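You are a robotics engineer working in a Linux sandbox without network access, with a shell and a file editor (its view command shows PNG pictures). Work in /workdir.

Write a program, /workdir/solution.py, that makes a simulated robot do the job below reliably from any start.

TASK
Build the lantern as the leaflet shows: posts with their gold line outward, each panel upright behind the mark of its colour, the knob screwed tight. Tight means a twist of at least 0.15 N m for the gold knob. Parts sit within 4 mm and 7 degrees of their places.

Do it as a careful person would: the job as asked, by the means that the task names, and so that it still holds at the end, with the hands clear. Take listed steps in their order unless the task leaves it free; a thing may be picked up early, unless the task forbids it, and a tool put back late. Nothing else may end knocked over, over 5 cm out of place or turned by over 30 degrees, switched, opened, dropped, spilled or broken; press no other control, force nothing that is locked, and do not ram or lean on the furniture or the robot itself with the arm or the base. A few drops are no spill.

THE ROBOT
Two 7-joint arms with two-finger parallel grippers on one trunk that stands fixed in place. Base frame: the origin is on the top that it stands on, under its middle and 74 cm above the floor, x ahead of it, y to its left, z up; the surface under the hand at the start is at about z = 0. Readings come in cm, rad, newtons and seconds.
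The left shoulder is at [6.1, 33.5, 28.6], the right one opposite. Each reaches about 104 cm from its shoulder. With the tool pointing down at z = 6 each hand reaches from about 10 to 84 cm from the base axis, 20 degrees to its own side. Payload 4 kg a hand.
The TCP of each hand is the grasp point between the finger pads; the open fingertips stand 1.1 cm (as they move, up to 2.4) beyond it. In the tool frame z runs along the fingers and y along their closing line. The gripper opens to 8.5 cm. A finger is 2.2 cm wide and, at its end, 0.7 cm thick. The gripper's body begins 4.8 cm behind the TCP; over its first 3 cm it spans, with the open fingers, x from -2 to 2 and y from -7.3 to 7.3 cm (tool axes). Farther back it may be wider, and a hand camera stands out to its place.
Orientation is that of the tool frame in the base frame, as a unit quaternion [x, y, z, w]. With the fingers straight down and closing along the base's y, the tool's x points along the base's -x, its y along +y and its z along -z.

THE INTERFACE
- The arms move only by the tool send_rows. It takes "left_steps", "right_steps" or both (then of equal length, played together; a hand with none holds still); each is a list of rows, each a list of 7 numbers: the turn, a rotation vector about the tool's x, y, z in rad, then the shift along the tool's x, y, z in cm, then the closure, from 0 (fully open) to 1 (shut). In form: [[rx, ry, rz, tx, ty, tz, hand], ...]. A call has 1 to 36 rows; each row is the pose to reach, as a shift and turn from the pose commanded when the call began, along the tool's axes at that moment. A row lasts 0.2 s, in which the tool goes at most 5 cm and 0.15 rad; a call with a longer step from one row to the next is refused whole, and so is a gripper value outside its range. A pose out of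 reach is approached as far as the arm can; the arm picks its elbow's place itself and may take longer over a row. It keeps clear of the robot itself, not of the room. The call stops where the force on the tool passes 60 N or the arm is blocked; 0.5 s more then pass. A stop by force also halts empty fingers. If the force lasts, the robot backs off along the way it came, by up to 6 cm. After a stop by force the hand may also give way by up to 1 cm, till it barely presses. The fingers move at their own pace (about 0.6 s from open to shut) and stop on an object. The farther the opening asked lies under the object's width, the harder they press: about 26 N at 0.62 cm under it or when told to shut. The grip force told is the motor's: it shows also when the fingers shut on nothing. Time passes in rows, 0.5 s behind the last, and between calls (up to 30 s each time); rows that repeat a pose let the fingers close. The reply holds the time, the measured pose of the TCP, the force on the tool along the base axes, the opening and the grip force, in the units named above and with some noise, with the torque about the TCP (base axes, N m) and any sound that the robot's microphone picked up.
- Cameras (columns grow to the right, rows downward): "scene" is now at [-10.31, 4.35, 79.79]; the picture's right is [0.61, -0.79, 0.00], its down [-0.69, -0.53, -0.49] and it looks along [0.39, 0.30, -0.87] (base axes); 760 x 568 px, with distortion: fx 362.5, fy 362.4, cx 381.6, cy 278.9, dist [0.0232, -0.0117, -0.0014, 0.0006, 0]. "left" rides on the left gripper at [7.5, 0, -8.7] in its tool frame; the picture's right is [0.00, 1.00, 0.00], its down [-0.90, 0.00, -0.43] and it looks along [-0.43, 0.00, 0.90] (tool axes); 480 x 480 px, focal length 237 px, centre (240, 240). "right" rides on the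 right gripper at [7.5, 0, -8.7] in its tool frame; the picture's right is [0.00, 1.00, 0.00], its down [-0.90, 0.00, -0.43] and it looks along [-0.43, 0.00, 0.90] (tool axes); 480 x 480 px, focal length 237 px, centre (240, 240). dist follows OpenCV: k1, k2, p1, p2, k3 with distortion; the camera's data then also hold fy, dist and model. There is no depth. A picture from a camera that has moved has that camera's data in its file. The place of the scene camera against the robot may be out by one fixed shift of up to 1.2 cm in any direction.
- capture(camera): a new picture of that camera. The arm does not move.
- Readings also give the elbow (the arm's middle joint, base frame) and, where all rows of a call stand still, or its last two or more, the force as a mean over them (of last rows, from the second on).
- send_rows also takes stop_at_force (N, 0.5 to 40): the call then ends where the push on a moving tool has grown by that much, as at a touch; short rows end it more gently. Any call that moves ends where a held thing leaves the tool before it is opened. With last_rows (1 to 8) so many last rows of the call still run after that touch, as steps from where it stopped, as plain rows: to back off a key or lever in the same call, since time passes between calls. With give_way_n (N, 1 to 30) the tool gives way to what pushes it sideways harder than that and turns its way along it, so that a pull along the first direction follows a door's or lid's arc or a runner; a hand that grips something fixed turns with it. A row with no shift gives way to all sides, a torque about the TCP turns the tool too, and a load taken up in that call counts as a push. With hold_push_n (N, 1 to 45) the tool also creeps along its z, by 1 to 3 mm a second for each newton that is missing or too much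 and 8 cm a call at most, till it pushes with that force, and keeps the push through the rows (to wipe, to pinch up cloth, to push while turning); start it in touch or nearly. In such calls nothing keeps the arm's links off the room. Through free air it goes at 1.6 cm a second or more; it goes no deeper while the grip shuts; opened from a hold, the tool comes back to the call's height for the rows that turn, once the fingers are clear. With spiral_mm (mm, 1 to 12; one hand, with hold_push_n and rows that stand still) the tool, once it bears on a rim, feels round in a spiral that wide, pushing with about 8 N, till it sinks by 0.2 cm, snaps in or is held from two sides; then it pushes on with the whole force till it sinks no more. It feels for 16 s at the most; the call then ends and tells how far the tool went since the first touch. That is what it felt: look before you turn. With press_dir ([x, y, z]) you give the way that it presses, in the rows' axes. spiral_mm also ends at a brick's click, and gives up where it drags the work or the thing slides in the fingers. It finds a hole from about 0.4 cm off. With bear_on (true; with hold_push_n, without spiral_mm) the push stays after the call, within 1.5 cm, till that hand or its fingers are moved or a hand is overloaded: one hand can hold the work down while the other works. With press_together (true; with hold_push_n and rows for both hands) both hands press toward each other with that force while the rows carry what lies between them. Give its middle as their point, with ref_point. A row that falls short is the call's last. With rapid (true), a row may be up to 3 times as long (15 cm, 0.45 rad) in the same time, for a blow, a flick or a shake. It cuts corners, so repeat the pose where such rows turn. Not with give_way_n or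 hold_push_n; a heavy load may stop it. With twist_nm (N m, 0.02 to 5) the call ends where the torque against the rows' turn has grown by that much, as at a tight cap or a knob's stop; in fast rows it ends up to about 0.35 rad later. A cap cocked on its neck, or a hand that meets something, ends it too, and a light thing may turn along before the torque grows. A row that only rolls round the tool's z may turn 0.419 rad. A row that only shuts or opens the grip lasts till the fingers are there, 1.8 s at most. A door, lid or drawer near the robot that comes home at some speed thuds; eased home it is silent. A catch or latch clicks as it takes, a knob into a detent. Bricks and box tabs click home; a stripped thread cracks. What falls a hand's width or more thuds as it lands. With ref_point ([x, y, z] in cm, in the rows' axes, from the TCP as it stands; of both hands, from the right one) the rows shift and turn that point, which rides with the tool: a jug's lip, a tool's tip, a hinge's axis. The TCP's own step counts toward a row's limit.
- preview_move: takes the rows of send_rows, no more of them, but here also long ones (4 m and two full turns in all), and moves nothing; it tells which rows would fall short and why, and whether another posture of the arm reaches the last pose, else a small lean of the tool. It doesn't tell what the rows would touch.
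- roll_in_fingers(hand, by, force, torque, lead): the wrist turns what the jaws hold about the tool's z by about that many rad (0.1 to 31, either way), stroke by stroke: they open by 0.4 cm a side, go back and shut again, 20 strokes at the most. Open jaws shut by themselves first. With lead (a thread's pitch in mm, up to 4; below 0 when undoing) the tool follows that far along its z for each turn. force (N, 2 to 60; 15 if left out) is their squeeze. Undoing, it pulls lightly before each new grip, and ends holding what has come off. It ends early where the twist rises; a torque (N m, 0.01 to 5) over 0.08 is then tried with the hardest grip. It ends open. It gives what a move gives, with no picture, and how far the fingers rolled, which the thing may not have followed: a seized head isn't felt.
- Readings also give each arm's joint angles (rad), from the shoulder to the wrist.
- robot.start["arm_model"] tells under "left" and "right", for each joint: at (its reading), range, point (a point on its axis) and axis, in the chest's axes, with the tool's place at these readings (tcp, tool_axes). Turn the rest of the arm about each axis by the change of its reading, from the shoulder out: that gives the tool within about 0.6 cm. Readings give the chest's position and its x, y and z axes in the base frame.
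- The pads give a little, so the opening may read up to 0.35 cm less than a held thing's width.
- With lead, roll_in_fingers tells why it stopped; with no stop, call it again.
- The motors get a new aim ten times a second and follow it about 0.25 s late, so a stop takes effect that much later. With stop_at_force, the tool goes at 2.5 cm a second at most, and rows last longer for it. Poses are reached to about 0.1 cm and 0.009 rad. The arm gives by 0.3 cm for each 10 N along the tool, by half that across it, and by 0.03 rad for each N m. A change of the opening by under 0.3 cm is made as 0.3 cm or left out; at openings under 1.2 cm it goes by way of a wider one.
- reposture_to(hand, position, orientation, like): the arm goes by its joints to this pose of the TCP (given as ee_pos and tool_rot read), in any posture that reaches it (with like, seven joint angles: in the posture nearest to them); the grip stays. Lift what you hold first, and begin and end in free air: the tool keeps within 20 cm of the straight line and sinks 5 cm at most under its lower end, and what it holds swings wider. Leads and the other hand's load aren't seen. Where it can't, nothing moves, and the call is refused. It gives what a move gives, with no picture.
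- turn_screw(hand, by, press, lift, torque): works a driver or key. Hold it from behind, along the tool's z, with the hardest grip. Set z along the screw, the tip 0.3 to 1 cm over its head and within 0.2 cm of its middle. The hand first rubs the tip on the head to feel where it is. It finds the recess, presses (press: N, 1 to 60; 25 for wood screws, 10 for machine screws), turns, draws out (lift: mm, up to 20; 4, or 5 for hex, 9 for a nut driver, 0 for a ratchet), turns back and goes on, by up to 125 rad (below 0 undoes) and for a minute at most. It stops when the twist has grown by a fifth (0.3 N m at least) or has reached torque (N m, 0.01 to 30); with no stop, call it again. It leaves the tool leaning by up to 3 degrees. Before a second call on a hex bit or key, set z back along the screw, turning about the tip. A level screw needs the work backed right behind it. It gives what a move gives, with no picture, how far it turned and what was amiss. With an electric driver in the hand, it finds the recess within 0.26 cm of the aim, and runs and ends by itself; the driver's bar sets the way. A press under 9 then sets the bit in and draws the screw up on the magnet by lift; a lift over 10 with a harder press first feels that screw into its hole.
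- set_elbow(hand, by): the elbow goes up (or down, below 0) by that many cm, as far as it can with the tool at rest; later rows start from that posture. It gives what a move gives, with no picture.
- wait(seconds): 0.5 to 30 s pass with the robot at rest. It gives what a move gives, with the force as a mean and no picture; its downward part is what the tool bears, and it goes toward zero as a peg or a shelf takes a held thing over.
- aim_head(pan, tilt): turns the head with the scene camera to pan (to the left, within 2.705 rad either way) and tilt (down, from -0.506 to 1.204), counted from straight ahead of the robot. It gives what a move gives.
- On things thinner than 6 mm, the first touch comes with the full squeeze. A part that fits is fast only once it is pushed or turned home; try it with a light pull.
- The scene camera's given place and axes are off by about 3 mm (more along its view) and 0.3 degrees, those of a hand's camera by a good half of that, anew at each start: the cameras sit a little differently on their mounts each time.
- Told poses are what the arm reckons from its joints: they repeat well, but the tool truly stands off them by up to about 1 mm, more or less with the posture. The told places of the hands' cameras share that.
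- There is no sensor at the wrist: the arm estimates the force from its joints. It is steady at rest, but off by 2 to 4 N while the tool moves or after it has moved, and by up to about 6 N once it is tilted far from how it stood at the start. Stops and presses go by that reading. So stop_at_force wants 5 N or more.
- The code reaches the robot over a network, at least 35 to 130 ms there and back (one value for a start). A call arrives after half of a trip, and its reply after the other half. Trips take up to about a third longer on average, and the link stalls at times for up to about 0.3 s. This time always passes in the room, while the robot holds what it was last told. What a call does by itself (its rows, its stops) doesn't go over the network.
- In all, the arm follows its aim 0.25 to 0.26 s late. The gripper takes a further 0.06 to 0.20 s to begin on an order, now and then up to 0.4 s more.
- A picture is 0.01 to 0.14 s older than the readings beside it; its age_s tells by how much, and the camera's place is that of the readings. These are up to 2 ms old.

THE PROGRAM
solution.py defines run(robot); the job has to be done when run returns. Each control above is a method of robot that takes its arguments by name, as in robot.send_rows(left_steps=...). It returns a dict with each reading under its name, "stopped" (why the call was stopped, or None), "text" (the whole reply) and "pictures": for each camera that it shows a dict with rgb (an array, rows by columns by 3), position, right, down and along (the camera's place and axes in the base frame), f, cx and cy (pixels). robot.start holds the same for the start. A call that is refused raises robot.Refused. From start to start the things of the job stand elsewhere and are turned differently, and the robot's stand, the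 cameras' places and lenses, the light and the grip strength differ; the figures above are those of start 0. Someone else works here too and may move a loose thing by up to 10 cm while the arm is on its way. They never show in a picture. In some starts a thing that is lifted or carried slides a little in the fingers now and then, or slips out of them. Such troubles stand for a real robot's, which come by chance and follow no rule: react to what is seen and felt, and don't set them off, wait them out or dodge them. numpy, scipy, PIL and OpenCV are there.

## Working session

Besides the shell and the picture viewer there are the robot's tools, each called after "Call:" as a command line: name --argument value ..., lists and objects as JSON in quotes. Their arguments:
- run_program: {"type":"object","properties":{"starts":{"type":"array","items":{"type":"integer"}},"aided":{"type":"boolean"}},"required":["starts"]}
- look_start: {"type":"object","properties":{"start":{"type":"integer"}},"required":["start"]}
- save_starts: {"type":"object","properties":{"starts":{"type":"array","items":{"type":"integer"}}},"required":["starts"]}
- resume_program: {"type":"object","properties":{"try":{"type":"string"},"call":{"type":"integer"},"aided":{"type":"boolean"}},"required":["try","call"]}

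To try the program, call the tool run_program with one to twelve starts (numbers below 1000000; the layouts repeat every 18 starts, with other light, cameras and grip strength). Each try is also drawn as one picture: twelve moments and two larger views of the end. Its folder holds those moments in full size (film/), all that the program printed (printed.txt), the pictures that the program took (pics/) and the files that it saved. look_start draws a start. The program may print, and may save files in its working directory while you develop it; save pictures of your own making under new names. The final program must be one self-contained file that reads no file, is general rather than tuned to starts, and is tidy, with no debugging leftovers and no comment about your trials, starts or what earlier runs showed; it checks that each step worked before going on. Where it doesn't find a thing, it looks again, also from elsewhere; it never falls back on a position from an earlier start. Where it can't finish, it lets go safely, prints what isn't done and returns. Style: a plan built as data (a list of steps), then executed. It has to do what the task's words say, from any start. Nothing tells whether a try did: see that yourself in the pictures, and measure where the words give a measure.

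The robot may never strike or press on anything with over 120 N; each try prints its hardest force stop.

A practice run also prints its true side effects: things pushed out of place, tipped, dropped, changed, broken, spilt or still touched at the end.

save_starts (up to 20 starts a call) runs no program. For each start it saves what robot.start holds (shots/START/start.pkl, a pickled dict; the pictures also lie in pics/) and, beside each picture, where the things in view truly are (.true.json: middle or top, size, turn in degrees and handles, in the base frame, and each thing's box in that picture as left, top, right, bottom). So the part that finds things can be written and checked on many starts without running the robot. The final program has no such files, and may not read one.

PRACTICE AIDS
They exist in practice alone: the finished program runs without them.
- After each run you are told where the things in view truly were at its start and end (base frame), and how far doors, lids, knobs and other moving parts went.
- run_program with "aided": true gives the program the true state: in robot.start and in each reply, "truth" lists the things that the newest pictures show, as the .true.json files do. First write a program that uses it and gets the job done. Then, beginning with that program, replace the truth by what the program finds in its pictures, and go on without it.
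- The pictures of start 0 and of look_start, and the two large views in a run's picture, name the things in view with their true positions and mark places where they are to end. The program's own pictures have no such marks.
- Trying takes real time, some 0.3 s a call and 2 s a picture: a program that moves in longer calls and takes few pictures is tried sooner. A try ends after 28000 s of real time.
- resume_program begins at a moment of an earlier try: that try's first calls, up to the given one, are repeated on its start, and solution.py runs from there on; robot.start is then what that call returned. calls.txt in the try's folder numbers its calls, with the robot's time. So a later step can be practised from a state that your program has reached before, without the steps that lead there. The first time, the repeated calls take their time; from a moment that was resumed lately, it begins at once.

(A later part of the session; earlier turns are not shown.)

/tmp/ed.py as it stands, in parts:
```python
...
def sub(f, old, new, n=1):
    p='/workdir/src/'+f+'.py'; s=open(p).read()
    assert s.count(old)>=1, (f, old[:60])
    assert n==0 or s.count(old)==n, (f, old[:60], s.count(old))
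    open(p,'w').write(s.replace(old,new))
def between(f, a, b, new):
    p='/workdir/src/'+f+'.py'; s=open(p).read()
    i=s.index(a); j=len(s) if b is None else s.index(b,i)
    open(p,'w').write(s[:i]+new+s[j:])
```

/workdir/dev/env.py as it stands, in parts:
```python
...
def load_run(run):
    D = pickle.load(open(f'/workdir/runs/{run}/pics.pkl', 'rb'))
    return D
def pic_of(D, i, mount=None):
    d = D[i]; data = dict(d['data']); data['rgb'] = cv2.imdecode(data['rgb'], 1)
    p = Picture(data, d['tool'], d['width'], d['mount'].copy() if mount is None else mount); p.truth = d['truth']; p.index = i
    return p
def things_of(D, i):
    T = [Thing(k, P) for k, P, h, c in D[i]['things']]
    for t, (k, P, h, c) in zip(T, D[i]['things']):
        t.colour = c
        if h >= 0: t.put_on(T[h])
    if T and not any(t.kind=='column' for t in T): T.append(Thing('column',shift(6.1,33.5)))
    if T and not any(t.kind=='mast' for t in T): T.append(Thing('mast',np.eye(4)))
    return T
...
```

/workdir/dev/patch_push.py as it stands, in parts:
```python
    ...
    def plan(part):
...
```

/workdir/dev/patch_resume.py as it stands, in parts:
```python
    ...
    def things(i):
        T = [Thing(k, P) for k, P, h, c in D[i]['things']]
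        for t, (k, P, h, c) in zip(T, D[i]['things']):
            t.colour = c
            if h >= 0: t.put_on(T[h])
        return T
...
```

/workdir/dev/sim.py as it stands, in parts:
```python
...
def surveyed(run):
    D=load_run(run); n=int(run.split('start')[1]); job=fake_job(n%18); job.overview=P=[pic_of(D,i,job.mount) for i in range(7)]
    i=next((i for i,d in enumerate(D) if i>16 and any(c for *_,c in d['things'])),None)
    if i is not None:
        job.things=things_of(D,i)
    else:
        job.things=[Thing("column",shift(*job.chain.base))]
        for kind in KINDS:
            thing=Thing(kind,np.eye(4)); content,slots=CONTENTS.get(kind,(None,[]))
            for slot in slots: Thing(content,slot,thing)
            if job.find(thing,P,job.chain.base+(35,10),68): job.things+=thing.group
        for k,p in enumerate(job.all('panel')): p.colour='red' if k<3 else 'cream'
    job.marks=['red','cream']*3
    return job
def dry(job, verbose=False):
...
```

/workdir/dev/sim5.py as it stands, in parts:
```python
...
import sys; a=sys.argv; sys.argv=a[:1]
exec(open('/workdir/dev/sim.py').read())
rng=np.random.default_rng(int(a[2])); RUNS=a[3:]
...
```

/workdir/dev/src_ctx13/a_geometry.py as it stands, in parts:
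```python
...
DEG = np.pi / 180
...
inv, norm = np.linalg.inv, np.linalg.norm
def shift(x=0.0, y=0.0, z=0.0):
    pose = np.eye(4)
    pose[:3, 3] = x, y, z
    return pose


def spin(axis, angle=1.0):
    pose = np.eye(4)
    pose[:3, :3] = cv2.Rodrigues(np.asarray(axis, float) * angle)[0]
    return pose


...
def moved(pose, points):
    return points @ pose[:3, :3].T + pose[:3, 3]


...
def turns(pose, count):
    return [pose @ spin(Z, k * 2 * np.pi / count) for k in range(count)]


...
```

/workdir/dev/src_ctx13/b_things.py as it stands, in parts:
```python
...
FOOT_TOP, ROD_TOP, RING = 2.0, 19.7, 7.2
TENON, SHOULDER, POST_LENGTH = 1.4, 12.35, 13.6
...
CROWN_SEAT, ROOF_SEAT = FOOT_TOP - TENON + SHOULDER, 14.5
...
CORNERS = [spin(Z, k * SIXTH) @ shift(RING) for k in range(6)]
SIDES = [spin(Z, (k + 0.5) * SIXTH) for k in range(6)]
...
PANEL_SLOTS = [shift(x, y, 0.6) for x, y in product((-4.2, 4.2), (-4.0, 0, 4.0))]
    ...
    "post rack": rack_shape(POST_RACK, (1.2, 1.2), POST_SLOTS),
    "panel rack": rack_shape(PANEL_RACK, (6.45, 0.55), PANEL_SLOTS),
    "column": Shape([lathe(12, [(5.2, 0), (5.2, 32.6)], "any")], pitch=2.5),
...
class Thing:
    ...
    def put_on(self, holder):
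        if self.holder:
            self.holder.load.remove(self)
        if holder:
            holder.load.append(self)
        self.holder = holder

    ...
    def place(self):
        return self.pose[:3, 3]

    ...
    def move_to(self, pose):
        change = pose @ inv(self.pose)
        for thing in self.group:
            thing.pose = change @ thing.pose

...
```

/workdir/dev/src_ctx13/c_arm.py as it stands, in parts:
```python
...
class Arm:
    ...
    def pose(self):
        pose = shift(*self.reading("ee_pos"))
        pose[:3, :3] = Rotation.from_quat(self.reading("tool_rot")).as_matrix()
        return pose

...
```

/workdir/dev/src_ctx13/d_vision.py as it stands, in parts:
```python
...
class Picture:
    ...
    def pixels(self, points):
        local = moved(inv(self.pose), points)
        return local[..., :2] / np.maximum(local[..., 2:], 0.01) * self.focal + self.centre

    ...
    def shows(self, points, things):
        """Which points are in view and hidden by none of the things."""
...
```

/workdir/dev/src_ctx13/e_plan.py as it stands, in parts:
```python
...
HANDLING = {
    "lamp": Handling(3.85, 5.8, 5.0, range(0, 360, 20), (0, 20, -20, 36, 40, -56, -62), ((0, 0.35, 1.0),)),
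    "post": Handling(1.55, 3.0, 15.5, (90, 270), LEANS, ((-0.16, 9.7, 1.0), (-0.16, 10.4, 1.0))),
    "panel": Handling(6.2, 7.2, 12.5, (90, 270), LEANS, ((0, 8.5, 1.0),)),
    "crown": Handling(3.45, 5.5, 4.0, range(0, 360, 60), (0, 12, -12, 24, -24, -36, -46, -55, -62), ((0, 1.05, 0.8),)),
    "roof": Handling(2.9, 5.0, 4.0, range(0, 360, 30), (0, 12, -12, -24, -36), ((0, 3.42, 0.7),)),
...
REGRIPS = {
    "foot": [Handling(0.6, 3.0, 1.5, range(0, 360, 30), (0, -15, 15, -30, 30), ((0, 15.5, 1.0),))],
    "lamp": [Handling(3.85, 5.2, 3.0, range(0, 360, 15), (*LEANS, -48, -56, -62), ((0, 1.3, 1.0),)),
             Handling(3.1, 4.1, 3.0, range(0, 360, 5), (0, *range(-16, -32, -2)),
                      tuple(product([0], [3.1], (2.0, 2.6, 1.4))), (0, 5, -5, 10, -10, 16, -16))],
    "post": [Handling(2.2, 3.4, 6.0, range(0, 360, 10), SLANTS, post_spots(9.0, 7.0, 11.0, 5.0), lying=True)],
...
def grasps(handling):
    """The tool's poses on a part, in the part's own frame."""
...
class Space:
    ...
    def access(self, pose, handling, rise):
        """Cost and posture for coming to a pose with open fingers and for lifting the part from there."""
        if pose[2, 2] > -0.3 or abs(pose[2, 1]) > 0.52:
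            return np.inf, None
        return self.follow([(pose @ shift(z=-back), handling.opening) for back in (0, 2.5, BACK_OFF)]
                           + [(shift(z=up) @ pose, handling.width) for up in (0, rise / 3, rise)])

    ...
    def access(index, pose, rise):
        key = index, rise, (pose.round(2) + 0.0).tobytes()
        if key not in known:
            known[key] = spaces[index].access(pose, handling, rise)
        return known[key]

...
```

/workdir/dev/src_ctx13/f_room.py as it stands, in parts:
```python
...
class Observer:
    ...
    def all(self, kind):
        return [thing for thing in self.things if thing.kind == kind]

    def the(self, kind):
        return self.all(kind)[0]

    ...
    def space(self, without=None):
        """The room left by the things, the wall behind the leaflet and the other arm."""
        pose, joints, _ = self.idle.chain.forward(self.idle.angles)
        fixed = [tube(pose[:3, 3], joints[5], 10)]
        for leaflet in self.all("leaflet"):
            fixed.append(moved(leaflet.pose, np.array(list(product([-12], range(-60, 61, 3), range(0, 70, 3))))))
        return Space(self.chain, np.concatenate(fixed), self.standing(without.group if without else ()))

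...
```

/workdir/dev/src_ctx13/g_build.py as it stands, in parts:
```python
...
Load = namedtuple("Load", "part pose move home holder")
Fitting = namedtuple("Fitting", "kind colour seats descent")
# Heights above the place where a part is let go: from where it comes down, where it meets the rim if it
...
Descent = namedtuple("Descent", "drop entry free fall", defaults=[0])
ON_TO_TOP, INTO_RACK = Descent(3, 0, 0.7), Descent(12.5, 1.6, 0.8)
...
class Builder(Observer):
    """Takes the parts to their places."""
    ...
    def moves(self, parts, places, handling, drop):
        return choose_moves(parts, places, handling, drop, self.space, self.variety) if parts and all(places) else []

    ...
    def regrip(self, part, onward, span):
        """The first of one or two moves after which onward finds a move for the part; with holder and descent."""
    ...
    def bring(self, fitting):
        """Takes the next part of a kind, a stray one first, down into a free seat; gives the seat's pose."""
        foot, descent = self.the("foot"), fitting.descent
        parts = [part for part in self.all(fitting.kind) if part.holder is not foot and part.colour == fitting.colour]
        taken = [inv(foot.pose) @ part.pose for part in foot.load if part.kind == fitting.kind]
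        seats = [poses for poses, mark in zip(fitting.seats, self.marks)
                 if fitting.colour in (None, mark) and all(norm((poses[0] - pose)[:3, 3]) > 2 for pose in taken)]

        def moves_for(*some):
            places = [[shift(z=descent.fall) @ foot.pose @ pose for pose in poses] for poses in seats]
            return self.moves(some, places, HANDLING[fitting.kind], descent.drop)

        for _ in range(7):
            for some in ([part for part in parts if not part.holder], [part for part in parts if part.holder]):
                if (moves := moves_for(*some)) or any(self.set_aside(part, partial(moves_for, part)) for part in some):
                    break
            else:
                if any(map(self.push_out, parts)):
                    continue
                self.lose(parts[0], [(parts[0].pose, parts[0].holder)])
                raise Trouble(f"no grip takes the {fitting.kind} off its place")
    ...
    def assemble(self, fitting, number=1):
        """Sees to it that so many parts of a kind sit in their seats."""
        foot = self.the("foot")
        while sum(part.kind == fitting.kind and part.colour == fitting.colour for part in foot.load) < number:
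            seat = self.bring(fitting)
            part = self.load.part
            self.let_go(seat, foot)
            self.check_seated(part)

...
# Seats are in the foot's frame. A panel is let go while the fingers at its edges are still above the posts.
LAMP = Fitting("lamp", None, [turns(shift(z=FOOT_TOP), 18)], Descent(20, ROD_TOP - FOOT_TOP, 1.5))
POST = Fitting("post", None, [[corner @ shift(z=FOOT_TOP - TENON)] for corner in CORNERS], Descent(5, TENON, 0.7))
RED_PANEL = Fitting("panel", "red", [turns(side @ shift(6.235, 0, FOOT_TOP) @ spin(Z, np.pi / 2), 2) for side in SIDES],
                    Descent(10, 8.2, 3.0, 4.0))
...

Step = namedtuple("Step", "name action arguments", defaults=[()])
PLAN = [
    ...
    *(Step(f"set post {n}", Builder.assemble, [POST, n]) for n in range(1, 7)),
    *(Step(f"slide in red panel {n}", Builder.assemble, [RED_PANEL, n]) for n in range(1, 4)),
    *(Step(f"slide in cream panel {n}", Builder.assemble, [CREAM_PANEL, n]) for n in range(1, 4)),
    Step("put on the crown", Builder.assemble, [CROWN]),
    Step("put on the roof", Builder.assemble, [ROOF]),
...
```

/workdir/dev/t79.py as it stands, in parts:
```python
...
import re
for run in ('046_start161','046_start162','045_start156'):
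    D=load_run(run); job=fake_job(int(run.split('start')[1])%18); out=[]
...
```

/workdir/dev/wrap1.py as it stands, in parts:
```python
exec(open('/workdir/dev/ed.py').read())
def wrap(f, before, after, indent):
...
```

```bash
cd /workdir; cat > dev/t80.py <<'EOF'
import sys; a=sys.argv; sys.argv=a[:1]+[]; __name__='x'
exec(open('/workdir/dev/sim.py').read())
job=surveyed('046_start162'); out,st=dry(job)
foot=job.the('foot'); foot.move_to(shift(30,47)@spin(Z,30*DEG)); job.foot_pose=foot.pose
l=job.the('lamp'); l.move_to(foot.pose@shift(z=2)); l.put_on(foot)
for p,s in zip(job.all('post'),POST.seats): p.move_to(foot.pose@s[0]); p.put_on(foot)
reds=[p for p in job.all('panel') if p.colour=='red']
job.marks=['cream','red']*3
def seat(p,xy):
    s=min((foot.pose@s[0] for s in RED_PANEL.seats),key=lambda s:norm(s[:2,3]-xy)); p.move_to(s); p.put_on(foot)
seat(reds[0],(33.1,41.6)); seat(reds[2],(33.1,52.4))
for k,s in enumerate(RED_PANEL.seats): print(k,(foot.pose@s[0])[:2,3],job.marks[k])
part=reds[1]; rack=job.the('panel rack')
def table(part):
    sp=job.space(part)
    for hi,h in enumerate([HANDLING['panel']]+REGRIPS['panel']):
        ok=[(round(np.degrees(np.arcsin(-g.pose[2,0]))), round(c,1), (part.pose@g.pose)[:3,2].round(1).tolist()) for g in grasps(h) for c,q in [sp.access(part.pose@g.pose,h,h.rise)] if q is not None]
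        print('  ',hi,ok)
if a[0].endswith('t80.py'):
  for k,slot in enumerate(PANEL_SLOTS[3:]):
    for lean in (0,2.2,-2.2):
        part.move_to(rack.pose@slot@spin(X,lean*DEG)); print(part.place.round(1),lean); table(part)
EOF
python dev/t80.py
```

```text
0 [33.118 52.4  ] cream
1 [26.883 52.4  ] red
2 [23.765 47.   ] cream
3 [26.883 41.6  ] red
4 [33.117 41.6  ] cream
5 [36.235 47.   ] red
[10.9 20.6  0.6] 0
   0 [(40, np.float64(3.4), [-0.6, -0.1, -0.8]), (-40, np.float64(4.2), [-0.6, -0.1, -0.8])]
   1 [(45, np.float64(2.6), [-0.7, -0.1, -0.7]), (55, np.float64(1.5), [-0.8, -0.1, -0.6]), (65, np.float64(0.7), [-0.9, -0.1, -0.4]), (40, np.float64(3.4), [-0.6, -0.1, -0.8]), (-45, np.float64(3.5), [-0.7, -0.1, -0.7]), (-55, np.float64(2.3), [-0.8, -0.1, -0.6]), (-65, np.float64(1.6), [-0.9, -0.1, -0.4]), (-40, np.float64(4.2), [-0.6, -0.1, -0.8])]
   2 [(45, np.float64(2.3), [-0.7, -0.1, -0.7]), (45, np.float64(2.3), [-0.7, -0.1, -0.7]), (55, np.float64(1.1), [-0.8, -0.1, -0.6]), (55, np.float64(1.2), [-0.8, -0.1, -0.6]), (65, np.float64(0.5), [-0.9, -0.1, -0.4]), (-45, np.float64(3.1), [-0.7, -0.1, -0.7]), (-45, np.float64(3.1), [-0.7, -0.1, -0.7]), (-55, np.float64(1.9), [-0.8, -0.1, -0.6]), (-55, np.float64(1.9), [-0.8, -0.1, -0.6]), (-65, np.float64(1.4), [-0.9, -0.1, -0.4]), (-65, np.float64(1.3), [-0.9, -0.1, -0.4])]
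   3 [(45, np.float64(2.1), [-0.7, -0.1, -0.7]), (45, np.float64(2.1), [-0.7, -0.1, -0.7]), (55, np.float64(1.0), [-0.8, -0.1, -0.6]), (55, np.float64(1.0), [-0.8, -0.1, -0.6]), (65, np.float64(0.5), [-0.9, -0.1, -0.4]), (-45, np.float64(2.9), [-0.7, -0.1, -0.7]), (-45, np.float64(3.0), [-0.7, -0.1, -0.7]), (-55, np.float64(1.8), [-0.8, -0.1, -0.6]), (-55, np.float64(1.8), [-0.8, -0.1, -0.6]), (-65, np.float64(1.3), [-0.9, -0.1, -0.4]), (-65, np.float64(1.2), [-0.9, -0.1, -0.4])]
   4 [(45, np.float64(2.0), [-0.7, -0.1, -0.7]), (45, np.float64(2.0), [-0.7, -0.1, -0.7]), (55, np.float64(0.9), [-0.8, -0.1, -0.6]), (55, np.float64(1.0), [-0.8, -0.1, -0.6]), (65, np.float64(0.6), [-0.9, -0.1, -0.4]), (-45, np.float64(2.8), [-0.7, -0.1, -0.7]), (-45, np.float64(2.8), [-0.7, -0.1, -0.7]), (-55, np.float64(1.7), [-0.8, -0.1, -0.6]), (-55, np.float64(1.7), [-0.8, -0.1, -0.6]), (-65, np.float64(1.3), [-0.9, -0.1, -0.4]), (-65, np.float64(1.2), [-0.9, -0.1, -0.4])]
   5 []
   6 [(25, np.float64(2.2), [-0.1, 0.4, -0.9]), (-25, np.float64(3.5), [-0.1, 0.4, -0.9])]
   7 []
   8 []
[10.9 20.6  0.6] 2.2
   0 [(40, np.float64(2.9), [-0.7, -0.1, -0.7]), (-40, np.float64(3.7), [-0.7, -0.1, -0.7])]
   1 [(45, np.float64(2.2), [-0.7, -0.1, -0.7]), (35, np.float64(3.5), [-0.6, -0.1, -0.8]), (55, np.float64(1.1), [-0.8, -0.1, -0.5]), (65, np.float64(0.6), [-0.9, -0.1, -0.4]), (40, np.float64(2.9), [-0.7, -0.1, -0.7]), (-45, np.float64(3.0), [-0.7, -0.1, -0.7]), (-35, np.float64(4.4), [-0.6, -0.1, -0.8]), (-55, np.float64(2.0), [-0.8, -0.1, -0.5]), (-65, np.float64(1.4), [-0.9, -0.1, -0.4]), (-40, np.float64(3.7), [-0.7, -0.1, -0.7])]
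   2 [(45, np.float64(1.8), [-0.7, -0.1, -0.7]), (45, np.float64(1.9), [-0.7, -0.1, -0.7]), (35, np.float64(3.3), [-0.6, -0.1, -0.8]), (55, np.float64(0.8), [-0.8, -0.1, -0.5]), (55, np.float64(1.3), [-0.8, -0.1, -0.5]), (65, np.float64(0.8), [-0.9, -0.1, -0.4]), (-45, np.float64(2.7), [-0.7, -0.1, -0.7]), (-45, np.float64(2.7), [-0.7, -0.1, -0.7]), (-35, np.float64(4.1), [-0.6, -0.1, -0.8]), (-55, np.float64(1.7), [-0.8, -0.1, -0.5]), (-55, np.float64(1.7), [-0.8, -0.1, -0.5]), (-65, np.float64(1.3), [-0.9, -0.1, -0.4]), (-65, np.float64(1.2), [-0.9, -0.1, -0.4])]
   3 [(45, np.float64(1.7), [-0.7, -0.1, -0.7]), (45, np.float64(1.7), [-0.7, -0.1, -0.7]), (35, np.float64(3.1), [-0.6, -0.1, -0.8]), (35, np.float64(3.3), [-0.6, -0.1, -0.8]), (55, np.float64(0.7), [-0.8, -0.1, -0.5]), (55, np.float64(1.2), [-0.8, -0.1, -0.5]), (65, np.float64(1.0), [-0.9, -0.1, -0.4]), (-45, np.float64(2.5), [-0.7, -0.1, -0.7]), (-45, np.float64(2.5), [-0.7, -0.1, -0.7]), (-35, np.float64(3.9), [-0.6, -0.1, -0.8]), (-35, np.float64(4.1), [-0.6, -0.1, -0.8]), (-55, np.float64(1.6), [-0.8, -0.1, -0.5]), (-55, np.float64(1.6), [-0.8, -0.1, -0.5]), (-65, np.float64(1.4), [-0.9, -0.1, -0.4]), (-65, np.float64(1.5), [-0.9, -0.1, -0.4])]
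   4 [(45, np.float64(1.6), [-0.7, -0.1, -0.7]), (45, np.float64(1.6), [-0.7, -0.1, -0.7]), (35, np.float64(3.0), [-0.6, -0.1, -0.8]), (35, np.float64(3.2), [-0.6, -0.1, -0.8]), (55, np.float64(0.7), [-0.8, -0.1, -0.5]), (55, np.float64(1.1), [-0.8, -0.1, -0.5]), (65, np.float64(1.0), [-0.9, -0.1, -0.4]), (-45, np.float64(2.4), [-0.7, -0.1, -0.7]), (-45, np.float64(2.4), [-0.7, -0.1, -0.7]), (-35, np.float64(3.8), [-0.6, -0.1, -0.8]), (-35, np.float64(4.0), [-0.6, -0.1, -0.8]), (-55, np.float64(1.5), [-0.8, -0.1, -0.5]), (-55, np.float64(1.5), [-0.8, -0.1, -0.5]), (-65, np.float64(1.2), [-0.9, -0.1, -0.4]), (-65, np.float64(1.7), [-0.9, -0.1, -0.4])]
   5 []
   6 [(25, np.float64(2.9), [-0.1, 0.4, -0.9]), (-25, np.float64(4.2), [-0.1, 0.4, -0.9])]
   7 []
   8 []
[10.9 20.6  0.6] -2.2
   0 []
   1 [(45, np.float64(3.1), [-0.7, -0.1, -0.7]), (55, np.float64(1.8), [-0.8, -0.1, -0.6]), (65, np.float64(0.9), [-0.9, -0.1, -0.5]), (-45, np.float64(4.0), [-0.7, -0.1, -0.7]), (-55, np.float64(2.6), [-0.8, -0.1, -0.6]), (-65, np.float64(1.8), [-0.9, -0.1, -0.5])]
   2 [(45, np.float64(2.7), [-0.7, -0.1, -0.7]), (45, np.float64(2.8), [-0.7, -0.1, -0.7]), (55, np.float64(1.4), [-0.8, -0.1, -0.6]), (55, np.float64(1.4), [-0.8, -0.1, -0.6]), (65, np.float64(0.7), [-0.9, -0.1, -0.5]), (-45, np.float64(3.5), [-0.7, -0.1, -0.7]), (-45, np.float64(3.6), [-0.7, -0.1, -0.7]), (-55, np.float64(2.2), [-0.8, -0.1, -0.6]), (-55, np.float64(2.2), [-0.8, -0.1, -0.6]), (-65, np.float64(1.5), [-0.9, -0.1, -0.5]), (-65, np.float64(1.4), [-0.9, -0.1, -0.5])]
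   3 [(45, np.float64(2.5), [-0.7, -0.1, -0.7]), (45, np.float64(2.6), [-0.7, -0.1, -0.7]), (55, np.float64(1.3), [-0.8, -0.1, -0.6]), (55, np.float64(1.2), [-0.8, -0.1, -0.6]), (65, np.float64(0.6), [-0.9, -0.1, -0.5]), (-45, np.float64(3.3), [-0.7, -0.1, -0.7]), (-45, np.float64(3.4), [-0.7, -0.1, -0.7]), (-55, np.float64(2.1), [-0.8, -0.1, -0.6]), (-55, np.float64(2.1), [-0.8, -0.1, -0.6]), (-65, np.float64(1.4), [-0.9, -0.1, -0.5]), (-65, np.float64(1.4), [-0.9, -0.1, -0.5])]
   4 [(45, np.float64(2.4), [-0.7, -0.1, -0.7]), (45, np.float64(2.5), [-0.7, -0.1, -0.7]), (55, np.float64(1.2), [-0.8, -0.1, -0.6]), (55, np.float64(1.2), [-0.8, -0.1, -0.6]), (65, np.float64(0.5), [-0.9, -0.1, -0.5]), (65, np.float64(2.3), [-0.9, -0.1, -0.5]), (-45, np.float64(3.2), [-0.7, -0.1, -0.7]), (-45, np.float64(3.3), [-0.7, -0.1, -0.7]), (-55, np.float64(2.0), [-0.8, -0.1, -0.6]), (-55, np.float64(2.0), [-0.8, -0.1, -0.6]), (-65, np.float64(1.3), [-0.9, -0.1, -0.5]), (-65, np.float64(1.3), [-0.9, -0.1, -0.5])]
   5 []
   6 [(25, np.float64(2.8), [-0.0, 0.4, -0.9]), (-25, np.float64(5.0), [-0.0, 0.4, -0.9])]
   7 []
   8 []
[ 6.9 20.1  0.6] 0
   0 []
   1 [(-55, np.float64(7.8), [0.8, 0.1, -0.6]), (55, np.float64(6.8), [0.8, 0.1, -0.6])]
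   2 []
   3 []
   4 []
   5 []
   6 [(-25, np.float64(4.2), [-0.1, 0.4, -0.9])]
   7 []
   8 []
[ 6.9 20.1  0.6] 2.2
   0 []
   1 [(-55, np.float64(5.0), [0.8, 0.1, -0.6]), (55, np.float64(4.0), [0.8, 0.1, -0.6])]
   2 []
   3 []
   4 []
   5 []
   6 [(-25, np.float64(6.0), [-0.1, 0.4, -0.9])]
   7 []
   8 []
[ 6.9 20.1  0.6] -2.2
   0 []
   1 [(-45, np.float64(6.2), [0.7, 0.1, -0.7]), (55, np.float64(6.8), [-0.8, -0.1, -0.6]), (45, np.float64(5.2), [0.7, 0.1, -0.7]), (-55, np.float64(7.6), [-0.8, -0.1, -0.6])]
   2 []
   3 []
   4 []
   5 []
   6 [(-25, np.float64(3.5), [-0.0, 0.4, -0.9])]
   7 []
   8 []
[ 3.  19.5  0.6] 0
   0 [(-40, np.float64(4.0), [0.6, 0.1, -0.8]), (40, np.float64(3.0), [0.6, 0.1, -0.8])]
   1 [(-45, np.float64(3.4), [0.7, 0.1, -0.7]), (-35, np.float64(4.8), [0.6, 0.1, -0.8]), (-55, np.float64(2.7), [0.8, 0.1, -0.6]), (-40, np.float64(4.0), [0.6, 0.1, -0.8]), (45, np.float64(2.3), [0.7, 0.1, -0.7]), (35, np.float64(3.8), [0.6, 0.1, -0.8]), (55, np.float64(1.4), [0.8, 0.1, -0.6]), (40, np.float64(3.0), [0.6, 0.1, -0.8])]
   2 [(-45, np.float64(3.0), [0.7, 0.1, -0.7]), (-45, np.float64(3.1), [0.7, 0.1, -0.7]), (-35, np.float64(4.4), [0.6, 0.1, -0.8]), (-35, np.float64(4.7), [0.6, 0.1, -0.8]), (-55, np.float64(2.3), [0.8, 0.1, -0.6]), (-55, np.float64(2.2), [0.8, 0.1, -0.6]), (45, np.float64(2.0), [0.7, 0.1, -0.7]), (45, np.float64(2.1), [0.7, 0.1, -0.7]), (35, np.float64(3.4), [0.6, 0.1, -0.8]), (35, np.float64(3.7), [0.6, 0.1, -0.8]), (55, np.float64(1.1), [0.8, 0.1, -0.6]), (55, np.float64(1.1), [0.8, 0.1, -0.6])]
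   3 [(-45, np.float64(2.9), [0.7, 0.1, -0.7]), (-45, np.float64(2.9), [0.7, 0.1, -0.7]), (-35, np.float64(4.2), [0.6, 0.1, -0.8]), (-35, np.float64(4.4), [0.6, 0.1, -0.8]), (-55, np.float64(2.2), [0.8, 0.1, -0.6]), (-55, np.float64(2.1), [0.8, 0.1, -0.6]), (45, np.float64(1.9), [0.7, 0.1, -0.7]), (45, np.float64(1.9), [0.7, 0.1, -0.7]), (35, np.float64(3.2), [0.6, 0.1, -0.8]), (35, np.float64(3.4), [0.6, 0.1, -0.8]), (55, np.float64(1.0), [0.8, 0.1, -0.6]), (55, np.float64(1.0), [0.8, 0.1, -0.6])]
   4 [(-45, np.float64(2.8), [0.7, 0.1, -0.7]), (-45, np.float64(2.8), [0.7, 0.1, -0.7]), (-35, np.float64(4.1), [0.6, 0.1, -0.8]), (-35, np.float64(4.3), [0.6, 0.1, -0.8]), (-55, np.float64(2.2), [0.8, 0.1, -0.6]), (45, np.float64(1.8), [0.7, 0.1, -0.7]), (45, np.float64(1.8), [0.7, 0.1, -0.7]), (35, np.float64(3.1), [0.6, 0.1, -0.8]), (35, np.float64(3.3), [0.6, 0.1, -0.8]), (55, np.float64(0.9), [0.8, 0.1, -0.6])]
   5 []
   6 [(-25, np.float64(4.0), [-0.1, 0.4, -0.9])]
   7 []
   8 []
[ 3.  19.5  0.6] 2.2
   0 [(-40, np.float64(4.5), [0.6, 0.1, -0.8]), (40, np.float64(3.5), [0.6, 0.1, -0.8])]
   1 [(-45, np.float64(3.8), [0.7, 0.1, -0.7]), (-55, np.float64(2.8), [0.8, 0.1, -0.6]), (-40, np.float64(4.5), [0.6, 0.1, -0.8]), (45, np.float64(2.8), [0.7, 0.1, -0.7]), (55, np.float64(1.6), [0.8, 0.1, -0.6]), (40, np.float64(3.5), [0.6, 0.1, -0.8])]
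   2 [(-45, np.float64(3.5), [0.7, 0.1, -0.7]), (-45, np.float64(3.5), [0.7, 0.1, -0.7]), (-55, np.float64(2.4), [0.8, 0.1, -0.6]), (-55, np.float64(2.4), [0.8, 0.1, -0.6]), (45, np.float64(2.5), [0.7, 0.1, -0.7]), (45, np.float64(2.5), [0.7, 0.1, -0.7]), (55, np.float64(1.3), [0.8, 0.1, -0.6]), (55, np.float64(1.3), [0.8, 0.1, -0.6])]
   3 [(-45, np.float64(3.2), [0.7, 0.1, -0.7]), (-45, np.float64(3.3), [0.7, 0.1, -0.7]), (-35, np.float64(4.7), [0.5, 0.1, -0.8]), (-55, np.float64(2.4), [0.8, 0.1, -0.6]), (-55, np.float64(2.3), [0.8, 0.1, -0.6]), (45, np.float64(2.2), [0.7, 0.1, -0.7]), (45, np.float64(2.3), [0.7, 0.1, -0.7]), (35, np.float64(3.7), [0.5, 0.1, -0.8]), (55, np.float64(1.2), [0.8, 0.1, -0.6]), (55, np.float64(1.2), [0.8, 0.1, -0.6])]
   4 [(-45, np.float64(3.1), [0.7, 0.1, -0.7]), (-45, np.float64(3.2), [0.7, 0.1, -0.7]), (-35, np.float64(4.6), [0.5, 0.1, -0.8]), (-55, np.float64(2.3), [0.8, 0.1, -0.6]), (-55, np.float64(2.2), [0.8, 0.1, -0.6]), (45, np.float64(2.1), [0.7, 0.1, -0.7]), (45, np.float64(2.2), [0.7, 0.1, -0.7]), (35, np.float64(3.6), [0.5, 0.1, -0.8]), (55, np.float64(1.1), [0.8, 0.1, -0.6]), (55, np.float64(1.1), [0.8, 0.1, -0.6])]
   5 []
   6 [(-25, np.float64(4.2), [-0.1, 0.4, -0.9])]
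   7 []
   8 []
[ 3.  19.5  0.6] -2.2
   0 [(-32, np.float64(4.8), [0.6, 0.1, -0.8]), (-40, np.float64(3.6), [0.7, 0.1, -0.7]), (32, np.float64(3.7), [0.6, 0.1, -0.8]), (40, np.float64(2.6), [0.7, 0.1, -0.7])]
   1 [(-45, np.float64(3.0), [0.7, 0.1, -0.7]), (-35, np.float64(4.3), [0.6, 0.1, -0.8]), (-55, np.float64(2.6), [0.8, 0.1, -0.5]), (-32, np.float64(4.8), [0.6, 0.1, -0.8]), (-40, np.float64(3.6), [0.7, 0.1, -0.7]), (45, np.float64(2.0), [0.7, 0.1, -0.7]), (35, np.float64(3.2), [0.6, 0.1, -0.8]), (55, np.float64(1.1), [0.8, 0.1, -0.5]), (32, np.float64(3.7), [0.6, 0.1, -0.8]), (40, np.float64(2.6), [0.7, 0.1, -0.7])]
   2 [(-45, np.float64(2.7), [0.7, 0.1, -0.7]), (-45, np.float64(2.7), [0.7, 0.1, -0.7]), (-35, np.float64(3.9), [0.6, 0.1, -0.8]), (-35, np.float64(4.1), [0.6, 0.1, -0.8]), (45, np.float64(1.7), [0.7, 0.1, -0.7]), (45, np.float64(1.7), [0.7, 0.1, -0.7]), (35, np.float64(2.9), [0.6, 0.1, -0.8]), (35, np.float64(3.1), [0.6, 0.1, -0.8])]
   3 [(-45, np.float64(2.6), [0.7, 0.1, -0.7]), (-45, np.float64(2.6), [0.7, 0.1, -0.7]), (-35, np.float64(3.8), [0.6, 0.1, -0.8]), (-35, np.float64(3.9), [0.6, 0.1, -0.8]), (45, np.float64(1.5), [0.7, 0.1, -0.7]), (45, np.float64(1.6), [0.7, 0.1, -0.7]), (35, np.float64(2.8), [0.6, 0.1, -0.8]), (35, np.float64(2.9), [0.6, 0.1, -0.8])]
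   4 [(-45, np.float64(2.6), [0.7, 0.1, -0.7]), (-45, np.float64(2.5), [0.7, 0.1, -0.7]), (-35, np.float64(3.7), [0.6, 0.1, -0.8]), (-35, np.float64(3.8), [0.6, 0.1, -0.8]), (45, np.float64(1.5), [0.7, 0.1, -0.7]), (45, np.float64(1.5), [0.7, 0.1, -0.7]), (35, np.float64(2.6), [0.6, 0.1, -0.8]), (35, np.float64(2.8), [0.6, 0.1, -0.8])]
   5 []
   6 [(-25, np.float64(6.9), [-0.0, 0.4, -0.9])]
   7 []
   8 []
```

```bash
cd /workdir; cat > dev/t81.py <<'EOF'
import sys
exec(open('/workdir/dev/t80.py').read().replace("job.marks=['cream','red']*3","job.marks=['red','cream']*3").replace("print(k,(foot.pose@s[0])[:2,3],job.marks[k])","pass"))
rng=np.random.default_rng(0); R=rack.pose; F=foot.pose
for trial in range(14):
    rack.move_to(shift(*rng.normal(size=2)*0.1)@R@spin(Z,rng.normal()*0.005))
    foot.move_to(shift(*rng.normal(size=2)*0.1)@F)
    lean=rng.choice([-2.2,0,2.2]); part.move_to(rack.pose@PANEL_SLOTS[4]@spin(X,lean*DEG))
    places=[[shift(z=4)@foot.pose@p for p in RED_PANEL.seats[2]]]
    onward=lambda: job.moves([part],places,HANDLING['panel'],10)
    ok=[]
    for k in (3,5,0,1,2):
        b=part.pose; part.pose=rack.pose@PANEL_SLOTS[k]; m=onward() if k>2 else None; part.pose=b; ok.append(bool(m))
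    t0=time.time(); plan=job.regrip(part,onward,(32,55))
    print(trial,lean,ok[:2],plan and (round(plan[0].cost,1),plan[0].handling.width,round(np.degrees(np.arcsin(-plan[0].grasp[2,0]))),plan[0].goal[:3,3].round(1)),'%.0fs'%(time.time()-t0),flush=True)
EOF
python dev/t81.py
```

```text
0 0.0 [False, False] None 0s
1 2.2 [False, False] None 0s
2 -2.2 [False, False] None 0s
3 2.2 [False, False] None 0s
4 2.2 [False, False] None 0s
5 2.2 [False, False] None 0s
6 -2.2 [False, False] None 0s
7 2.2 [False, False] None 0s
8 0.0 [False, False] None 0s
9 2.2 [False, False] None 0s
10 0.0 [False, False] None 0s
11 0.0 [False, False] None 0s
12 2.2 [False, False] None 0s
13 2.2 [False, False] None 0s
```

```bash
cd /workdir; grep -n "colour" src/g_build.py; cat > /tmp/e.py <<'EOF'
exec(open('/workdir/dev/ed.py').read())
sub('g_build','''Fitting = namedtuple("Fitting", "kind colour seats descent")''','''Fitting = namedtuple("Fitting", "kind seats descent")''')
between('g_build','''        """Takes the next part of a kind, a stray one first''','''        for _ in range(7):''','''        """Takes the easiest part of a kind, a stray one first, down into a free seat; gives the seat's pose."""
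        foot, descent = self.the("foot"), fitting.descent
        parts = [part for part in self.all(fitting.kind) if part.holder is not foot]
        taken = [inv(foot.pose) @ part.pose for part in foot.load if part.kind == fitting.kind]

        def places(colour):
            return [[shift(z=descent.fall) @ foot.pose @ pose for pose in poses]
                    for poses, mark in zip(fitting.seats, self.marks)
                    if colour in (None, mark) and all(norm((poses[0] - pose)[:3, 3]) > 2 for pose in taken)]

        def moves_for(*some):
            moves = []
            for colour in (None, "red", "cream"):
                alike = [part for part in some if part.colour == colour]
                moves += self.moves(alike, places(colour), HANDLING[fitting.kind], descent.drop)
            return sorted(moves, key=lambda move: move.cost)

''')
sub('g_build','''sum(part.kind == fitting.kind and part.colour == fitting.colour for part in foot.load)''','''sum(part.kind == fitting.kind for part in foot.load)''')
between('g_build','''LAMP = Fitting(''','''Step = namedtuple''','''LAMP = Fitting("lamp", [turns(shift(z=FOOT_TOP), 18)], Descent(20, ROD_TOP - FOOT_TOP, 1.5))
POST = Fitting("post", [[corner @ shift(z=FOOT_TOP - TENON)] for corner in CORNERS], Descent(5, TENON, 0.7))
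PANEL = Fitting("panel", [turns(side @ shift(6.235, 0, FOOT_TOP) @ spin(Z, np.pi / 2), 2) for side in SIDES],
                Descent(10, 8.2, 3.0, 4.0))
CROWN = Fitting("crown", [turns(shift(z=CROWN_SEAT), 6)], Descent(9.5, ROD_TOP - CROWN_SEAT, 0.4))
ROOF = Fitting("roof", [turns(shift(z=ROOF_SEAT), 6)], Descent(7.5, ROD_TOP - ROOF_SEAT, 0.6))
KNOB = Fitting("knob", [turns(shift(z=ROD_TOP), 12)], ON_TO_TOP)
FITTINGS = [LAMP, POST, PANEL, CROWN, ROOF, KNOB]

''')
between('g_build','''    *(Step(f"slide in red panel''','''    Step("put on the crown"''','''    *(Step(f"slide in panel {n} behind a mark of its colour", Builder.assemble, [PANEL, n]) for n in range(1, 7)),
''')
EOF
python /tmp/e.py; diff dev/src_ctx13/g_build.py src/g_build.py | grep -c '^[<>]'; sed -n '/def bring/,/def foot_has_moved/p' src/g_build.py; python - <<'EOF'
import cv2
im=cv2.imread('/workdir/runs/047_start167/pics/015_left.png')
c=im[170:345,30:250]; c=cv2.rotate(c,cv2.ROTATE_180); cv2.imwrite('/workdir/dev/m1.png',cv2.resize(c,None,fx=4,fy=4,interpolation=cv2.INTER_CUBIC))
EOF
ls /workdir/*.png /workdir/dev/*leaf* 2>/dev/null
```

```text
4:Fitting = namedtuple("Fitting", "kind colour seats descent")
292:        parts = [part for part in self.all(fitting.kind) if part.holder is not foot and part.colour == fitting.colour]
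295:                 if fitting.colour in (None, mark) and all(norm((poses[0] - pose)[:3, 3]) > 2 for pose in taken)]
407:        while sum(part.kind == fitting.kind and part.colour == fitting.colour for part in foot.load) < number:
450:CREAM_PANEL = RED_PANEL._replace(colour="cream")
462:    Step("read the panels' colours", Builder.read_panels),
42
    def bring(self, fitting):
        """Takes the easiest part of a kind, a stray one first, down into a free seat; gives the seat's pose."""
        foot, descent = self.the("foot"), fitting.descent
        parts = [part for part in self.all(fitting.kind) if part.holder is not foot]
        taken = [inv(foot.pose) @ part.pose for part in foot.load if part.kind == fitting.kind]

        def places(colour):
            return [[shift(z=descent.fall) @ foot.pose @ pose for pose in poses]
                    for poses, mark in zip(fitting.seats, self.marks)
                    if colour in (None, mark) and all(norm((poses[0] - pose)[:3, 3]) > 2 for pose in taken)]

        def moves_for(*some):
            moves = []
            for colour in (None, "red", "cream"):
                alike = [part for part in some if part.colour == colour]
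                moves += self.moves(alike, places(colour), HANDLING[fitting.kind], descent.drop)
            return sorted(moves, key=lambda move: move.cost)

        for _ in range(7):
            for some in ([part for part in parts if not part.holder], [part for part in parts if part.holder]):
                if (moves := moves_for(*some)) or any(self.set_aside(part, partial(moves_for, part)) for part in some):
                    break
            else:
                if any(map(self.push_out, parts)):
                    continue
                self.lose(parts[0], [(parts[0].pose, parts[0].holder)])
                raise Trouble(f"no grip takes the {fitting.kind} off its place")
            if moves and self.approach(moves[0]):
                goal = inv(foot.pose) @ moves[0].goal
                self.take(moves[0], descent.drop)
                if self.foot_has_moved():
                    self.travel(shift(z=descent.drop) @ foot.pose @ goal @ moves[0].grasp)
                    self.foot_has_moved()
                self.lower(foot.pose @ goal, descent)
                return shift(z=-descent.fall) @ foot.pose @ goal
        raise Trouble(f"the {fitting.kind} can't be taken up")

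    def foot_has_moved(self):
```

```bash
cd /workdir; python - <<'EOF'
import cv2,glob,json,numpy as np,sys
sys.argv=['x']
exec(open('/workdir/dev/env.py').read())
D=load_run('046_start162'); T=things_of(D,30); L=next(t for t in T if t.kind=='leaflet')
W,H=1260,900
u,v=np.meshgrid(np.linspace(-21,21,W),np.linspace(1,0,H))
P=moved(L.pose,np.stack([7-14*v,u,26.6*v],-1).reshape(-1,3))
best=np.zeros((H,W)); out=np.zeros((H,W,3),np.uint8); n=L.pose[:3,:3]@np.array([26.6,0,14]); n/=norm(n)
sm=P.reshape(H,W,3)[::20,::20].reshape(-1,3)
for i in range(len(D)):
    p=pic_of(D,i); s=p.pose[:3,3]-sm; d=norm(s,axis=1); q=(s@n)/d**3
    q=q*p.shows(sm,[t for t in things_of(D,i) if t.kind!='leaflet'])*(moved(inv(p.pose),sm)[:,2]>1)
    q=cv2.erode(cv2.resize(q.reshape(H//20,-1).astype(np.float32),(W,H),interpolation=cv2.INTER_NEAREST),np.ones((41,41)))
    m=q>best*1.3
    if m.any():
        px=p.pixels(P).reshape(H,W,2).astype(np.float32); im=cv2.remap(cv2.imdecode(D[i]['data']['rgb'],1),px,None,cv2.INTER_CUBIC)
        out[m]=im[m]; best[m]=q[m]
cv2.imwrite('/workdir/dev/m1.png',out[...,::-1])
EOF
```

```text
(no output)
```

View /workdir/dev/m1.png

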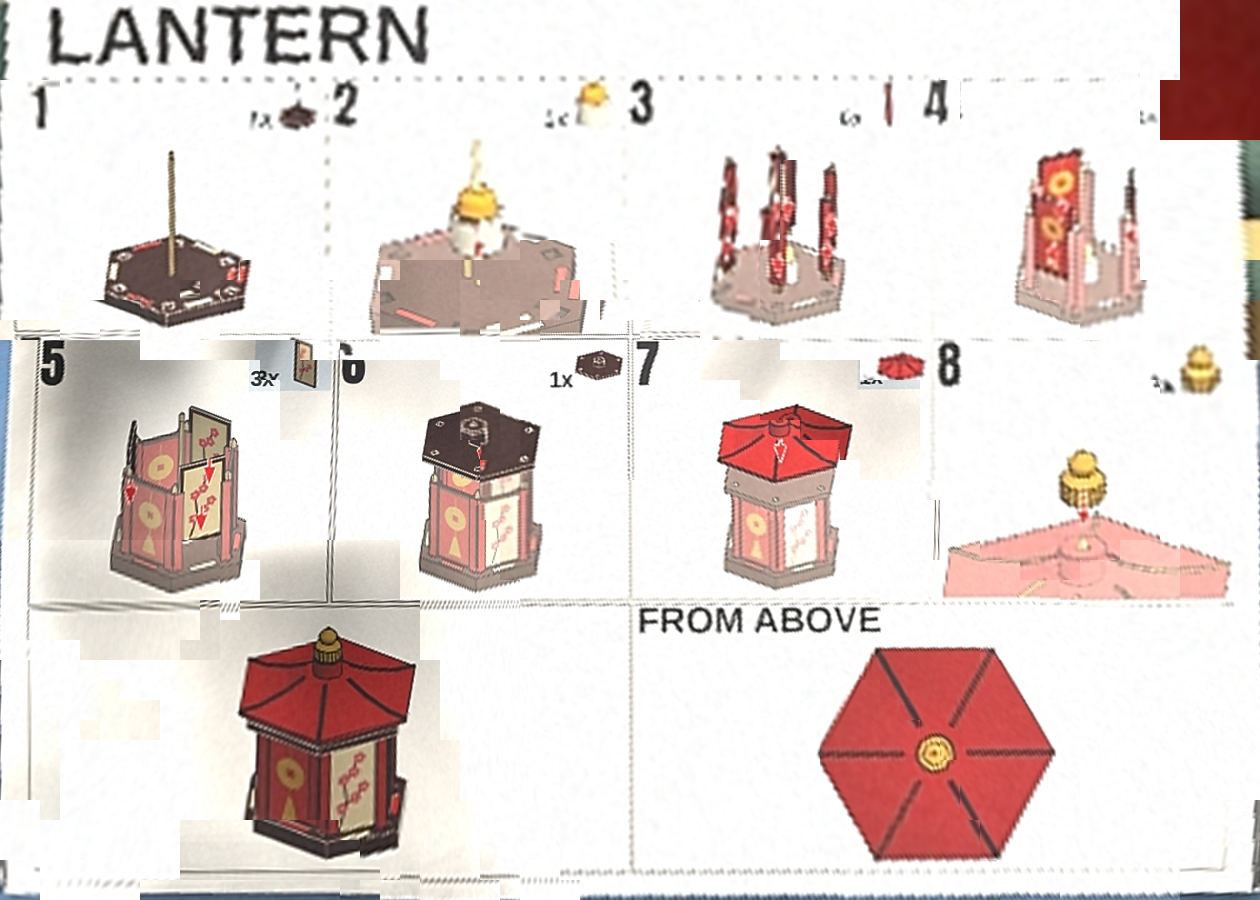

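```bash
cd /workdir; cp dev/src_ctx13/g_build.py src/g_build.py; cat > dev/t82.py <<'EOF'
import sys
exec(open('/workdir/dev/t80.py').read().replace("job.marks=['cream','red']*3","job.marks=['red','cream']*3").replace("print(k,(foot.pose@s[0])[:2,3],job.marks[k])","pass"))
h=HANDLING['panel']._replace(leans=tuple(range(0,52,2))+tuple(range(-2,-52,-2)))
def leans(pose,rise):
    sp=job.space(part); L=sorted({abs(round(np.degrees(np.arcsin(-g.pose[2,0])))) for P in turns(pose,2) for g in grasps(h) if sp.access(P@g.pose,h,rise)[1] is not None})
    return L and (L[0],L[-1])
for k in (3,5):
    print('slot',k,[leans(rack.pose@PANEL_SLOTS[k]@spin(X,l*DEG),h.rise) for l in (-2.2,0,2.2)])
for p in list(foot.load):
    if p.kind=='panel': job.things.remove(p)
for k in range(6): print('seat',k,leans(shift(z=4)@foot.pose@RED_PANEL.seats[k][0],10))
for c in [p for p in rack.load if p.colour=='cream']:
    job.things.remove(c); print('far',c.place.round(1),leans(c.pose,h.rise)); job.things.append(c)
EOF
python dev/t82.py
```

```text
slot 3 [(42, 50), (40, 50), (36, 50)]
slot 5 [(32, 50), (34, 50), (38, 50)]
seat 0 (0, 48)
seat 1 (0, 50)
seat 2 (0, 38)
seat 3 (0, 38)
seat 4 (0, 50)
seat 5 (0, 32)
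far [12.  12.3  0.6] (18, 50)
far [ 8.1 11.7  0.6] (18, 48)
far [ 4.1 11.2  0.6] (44, 48)
```

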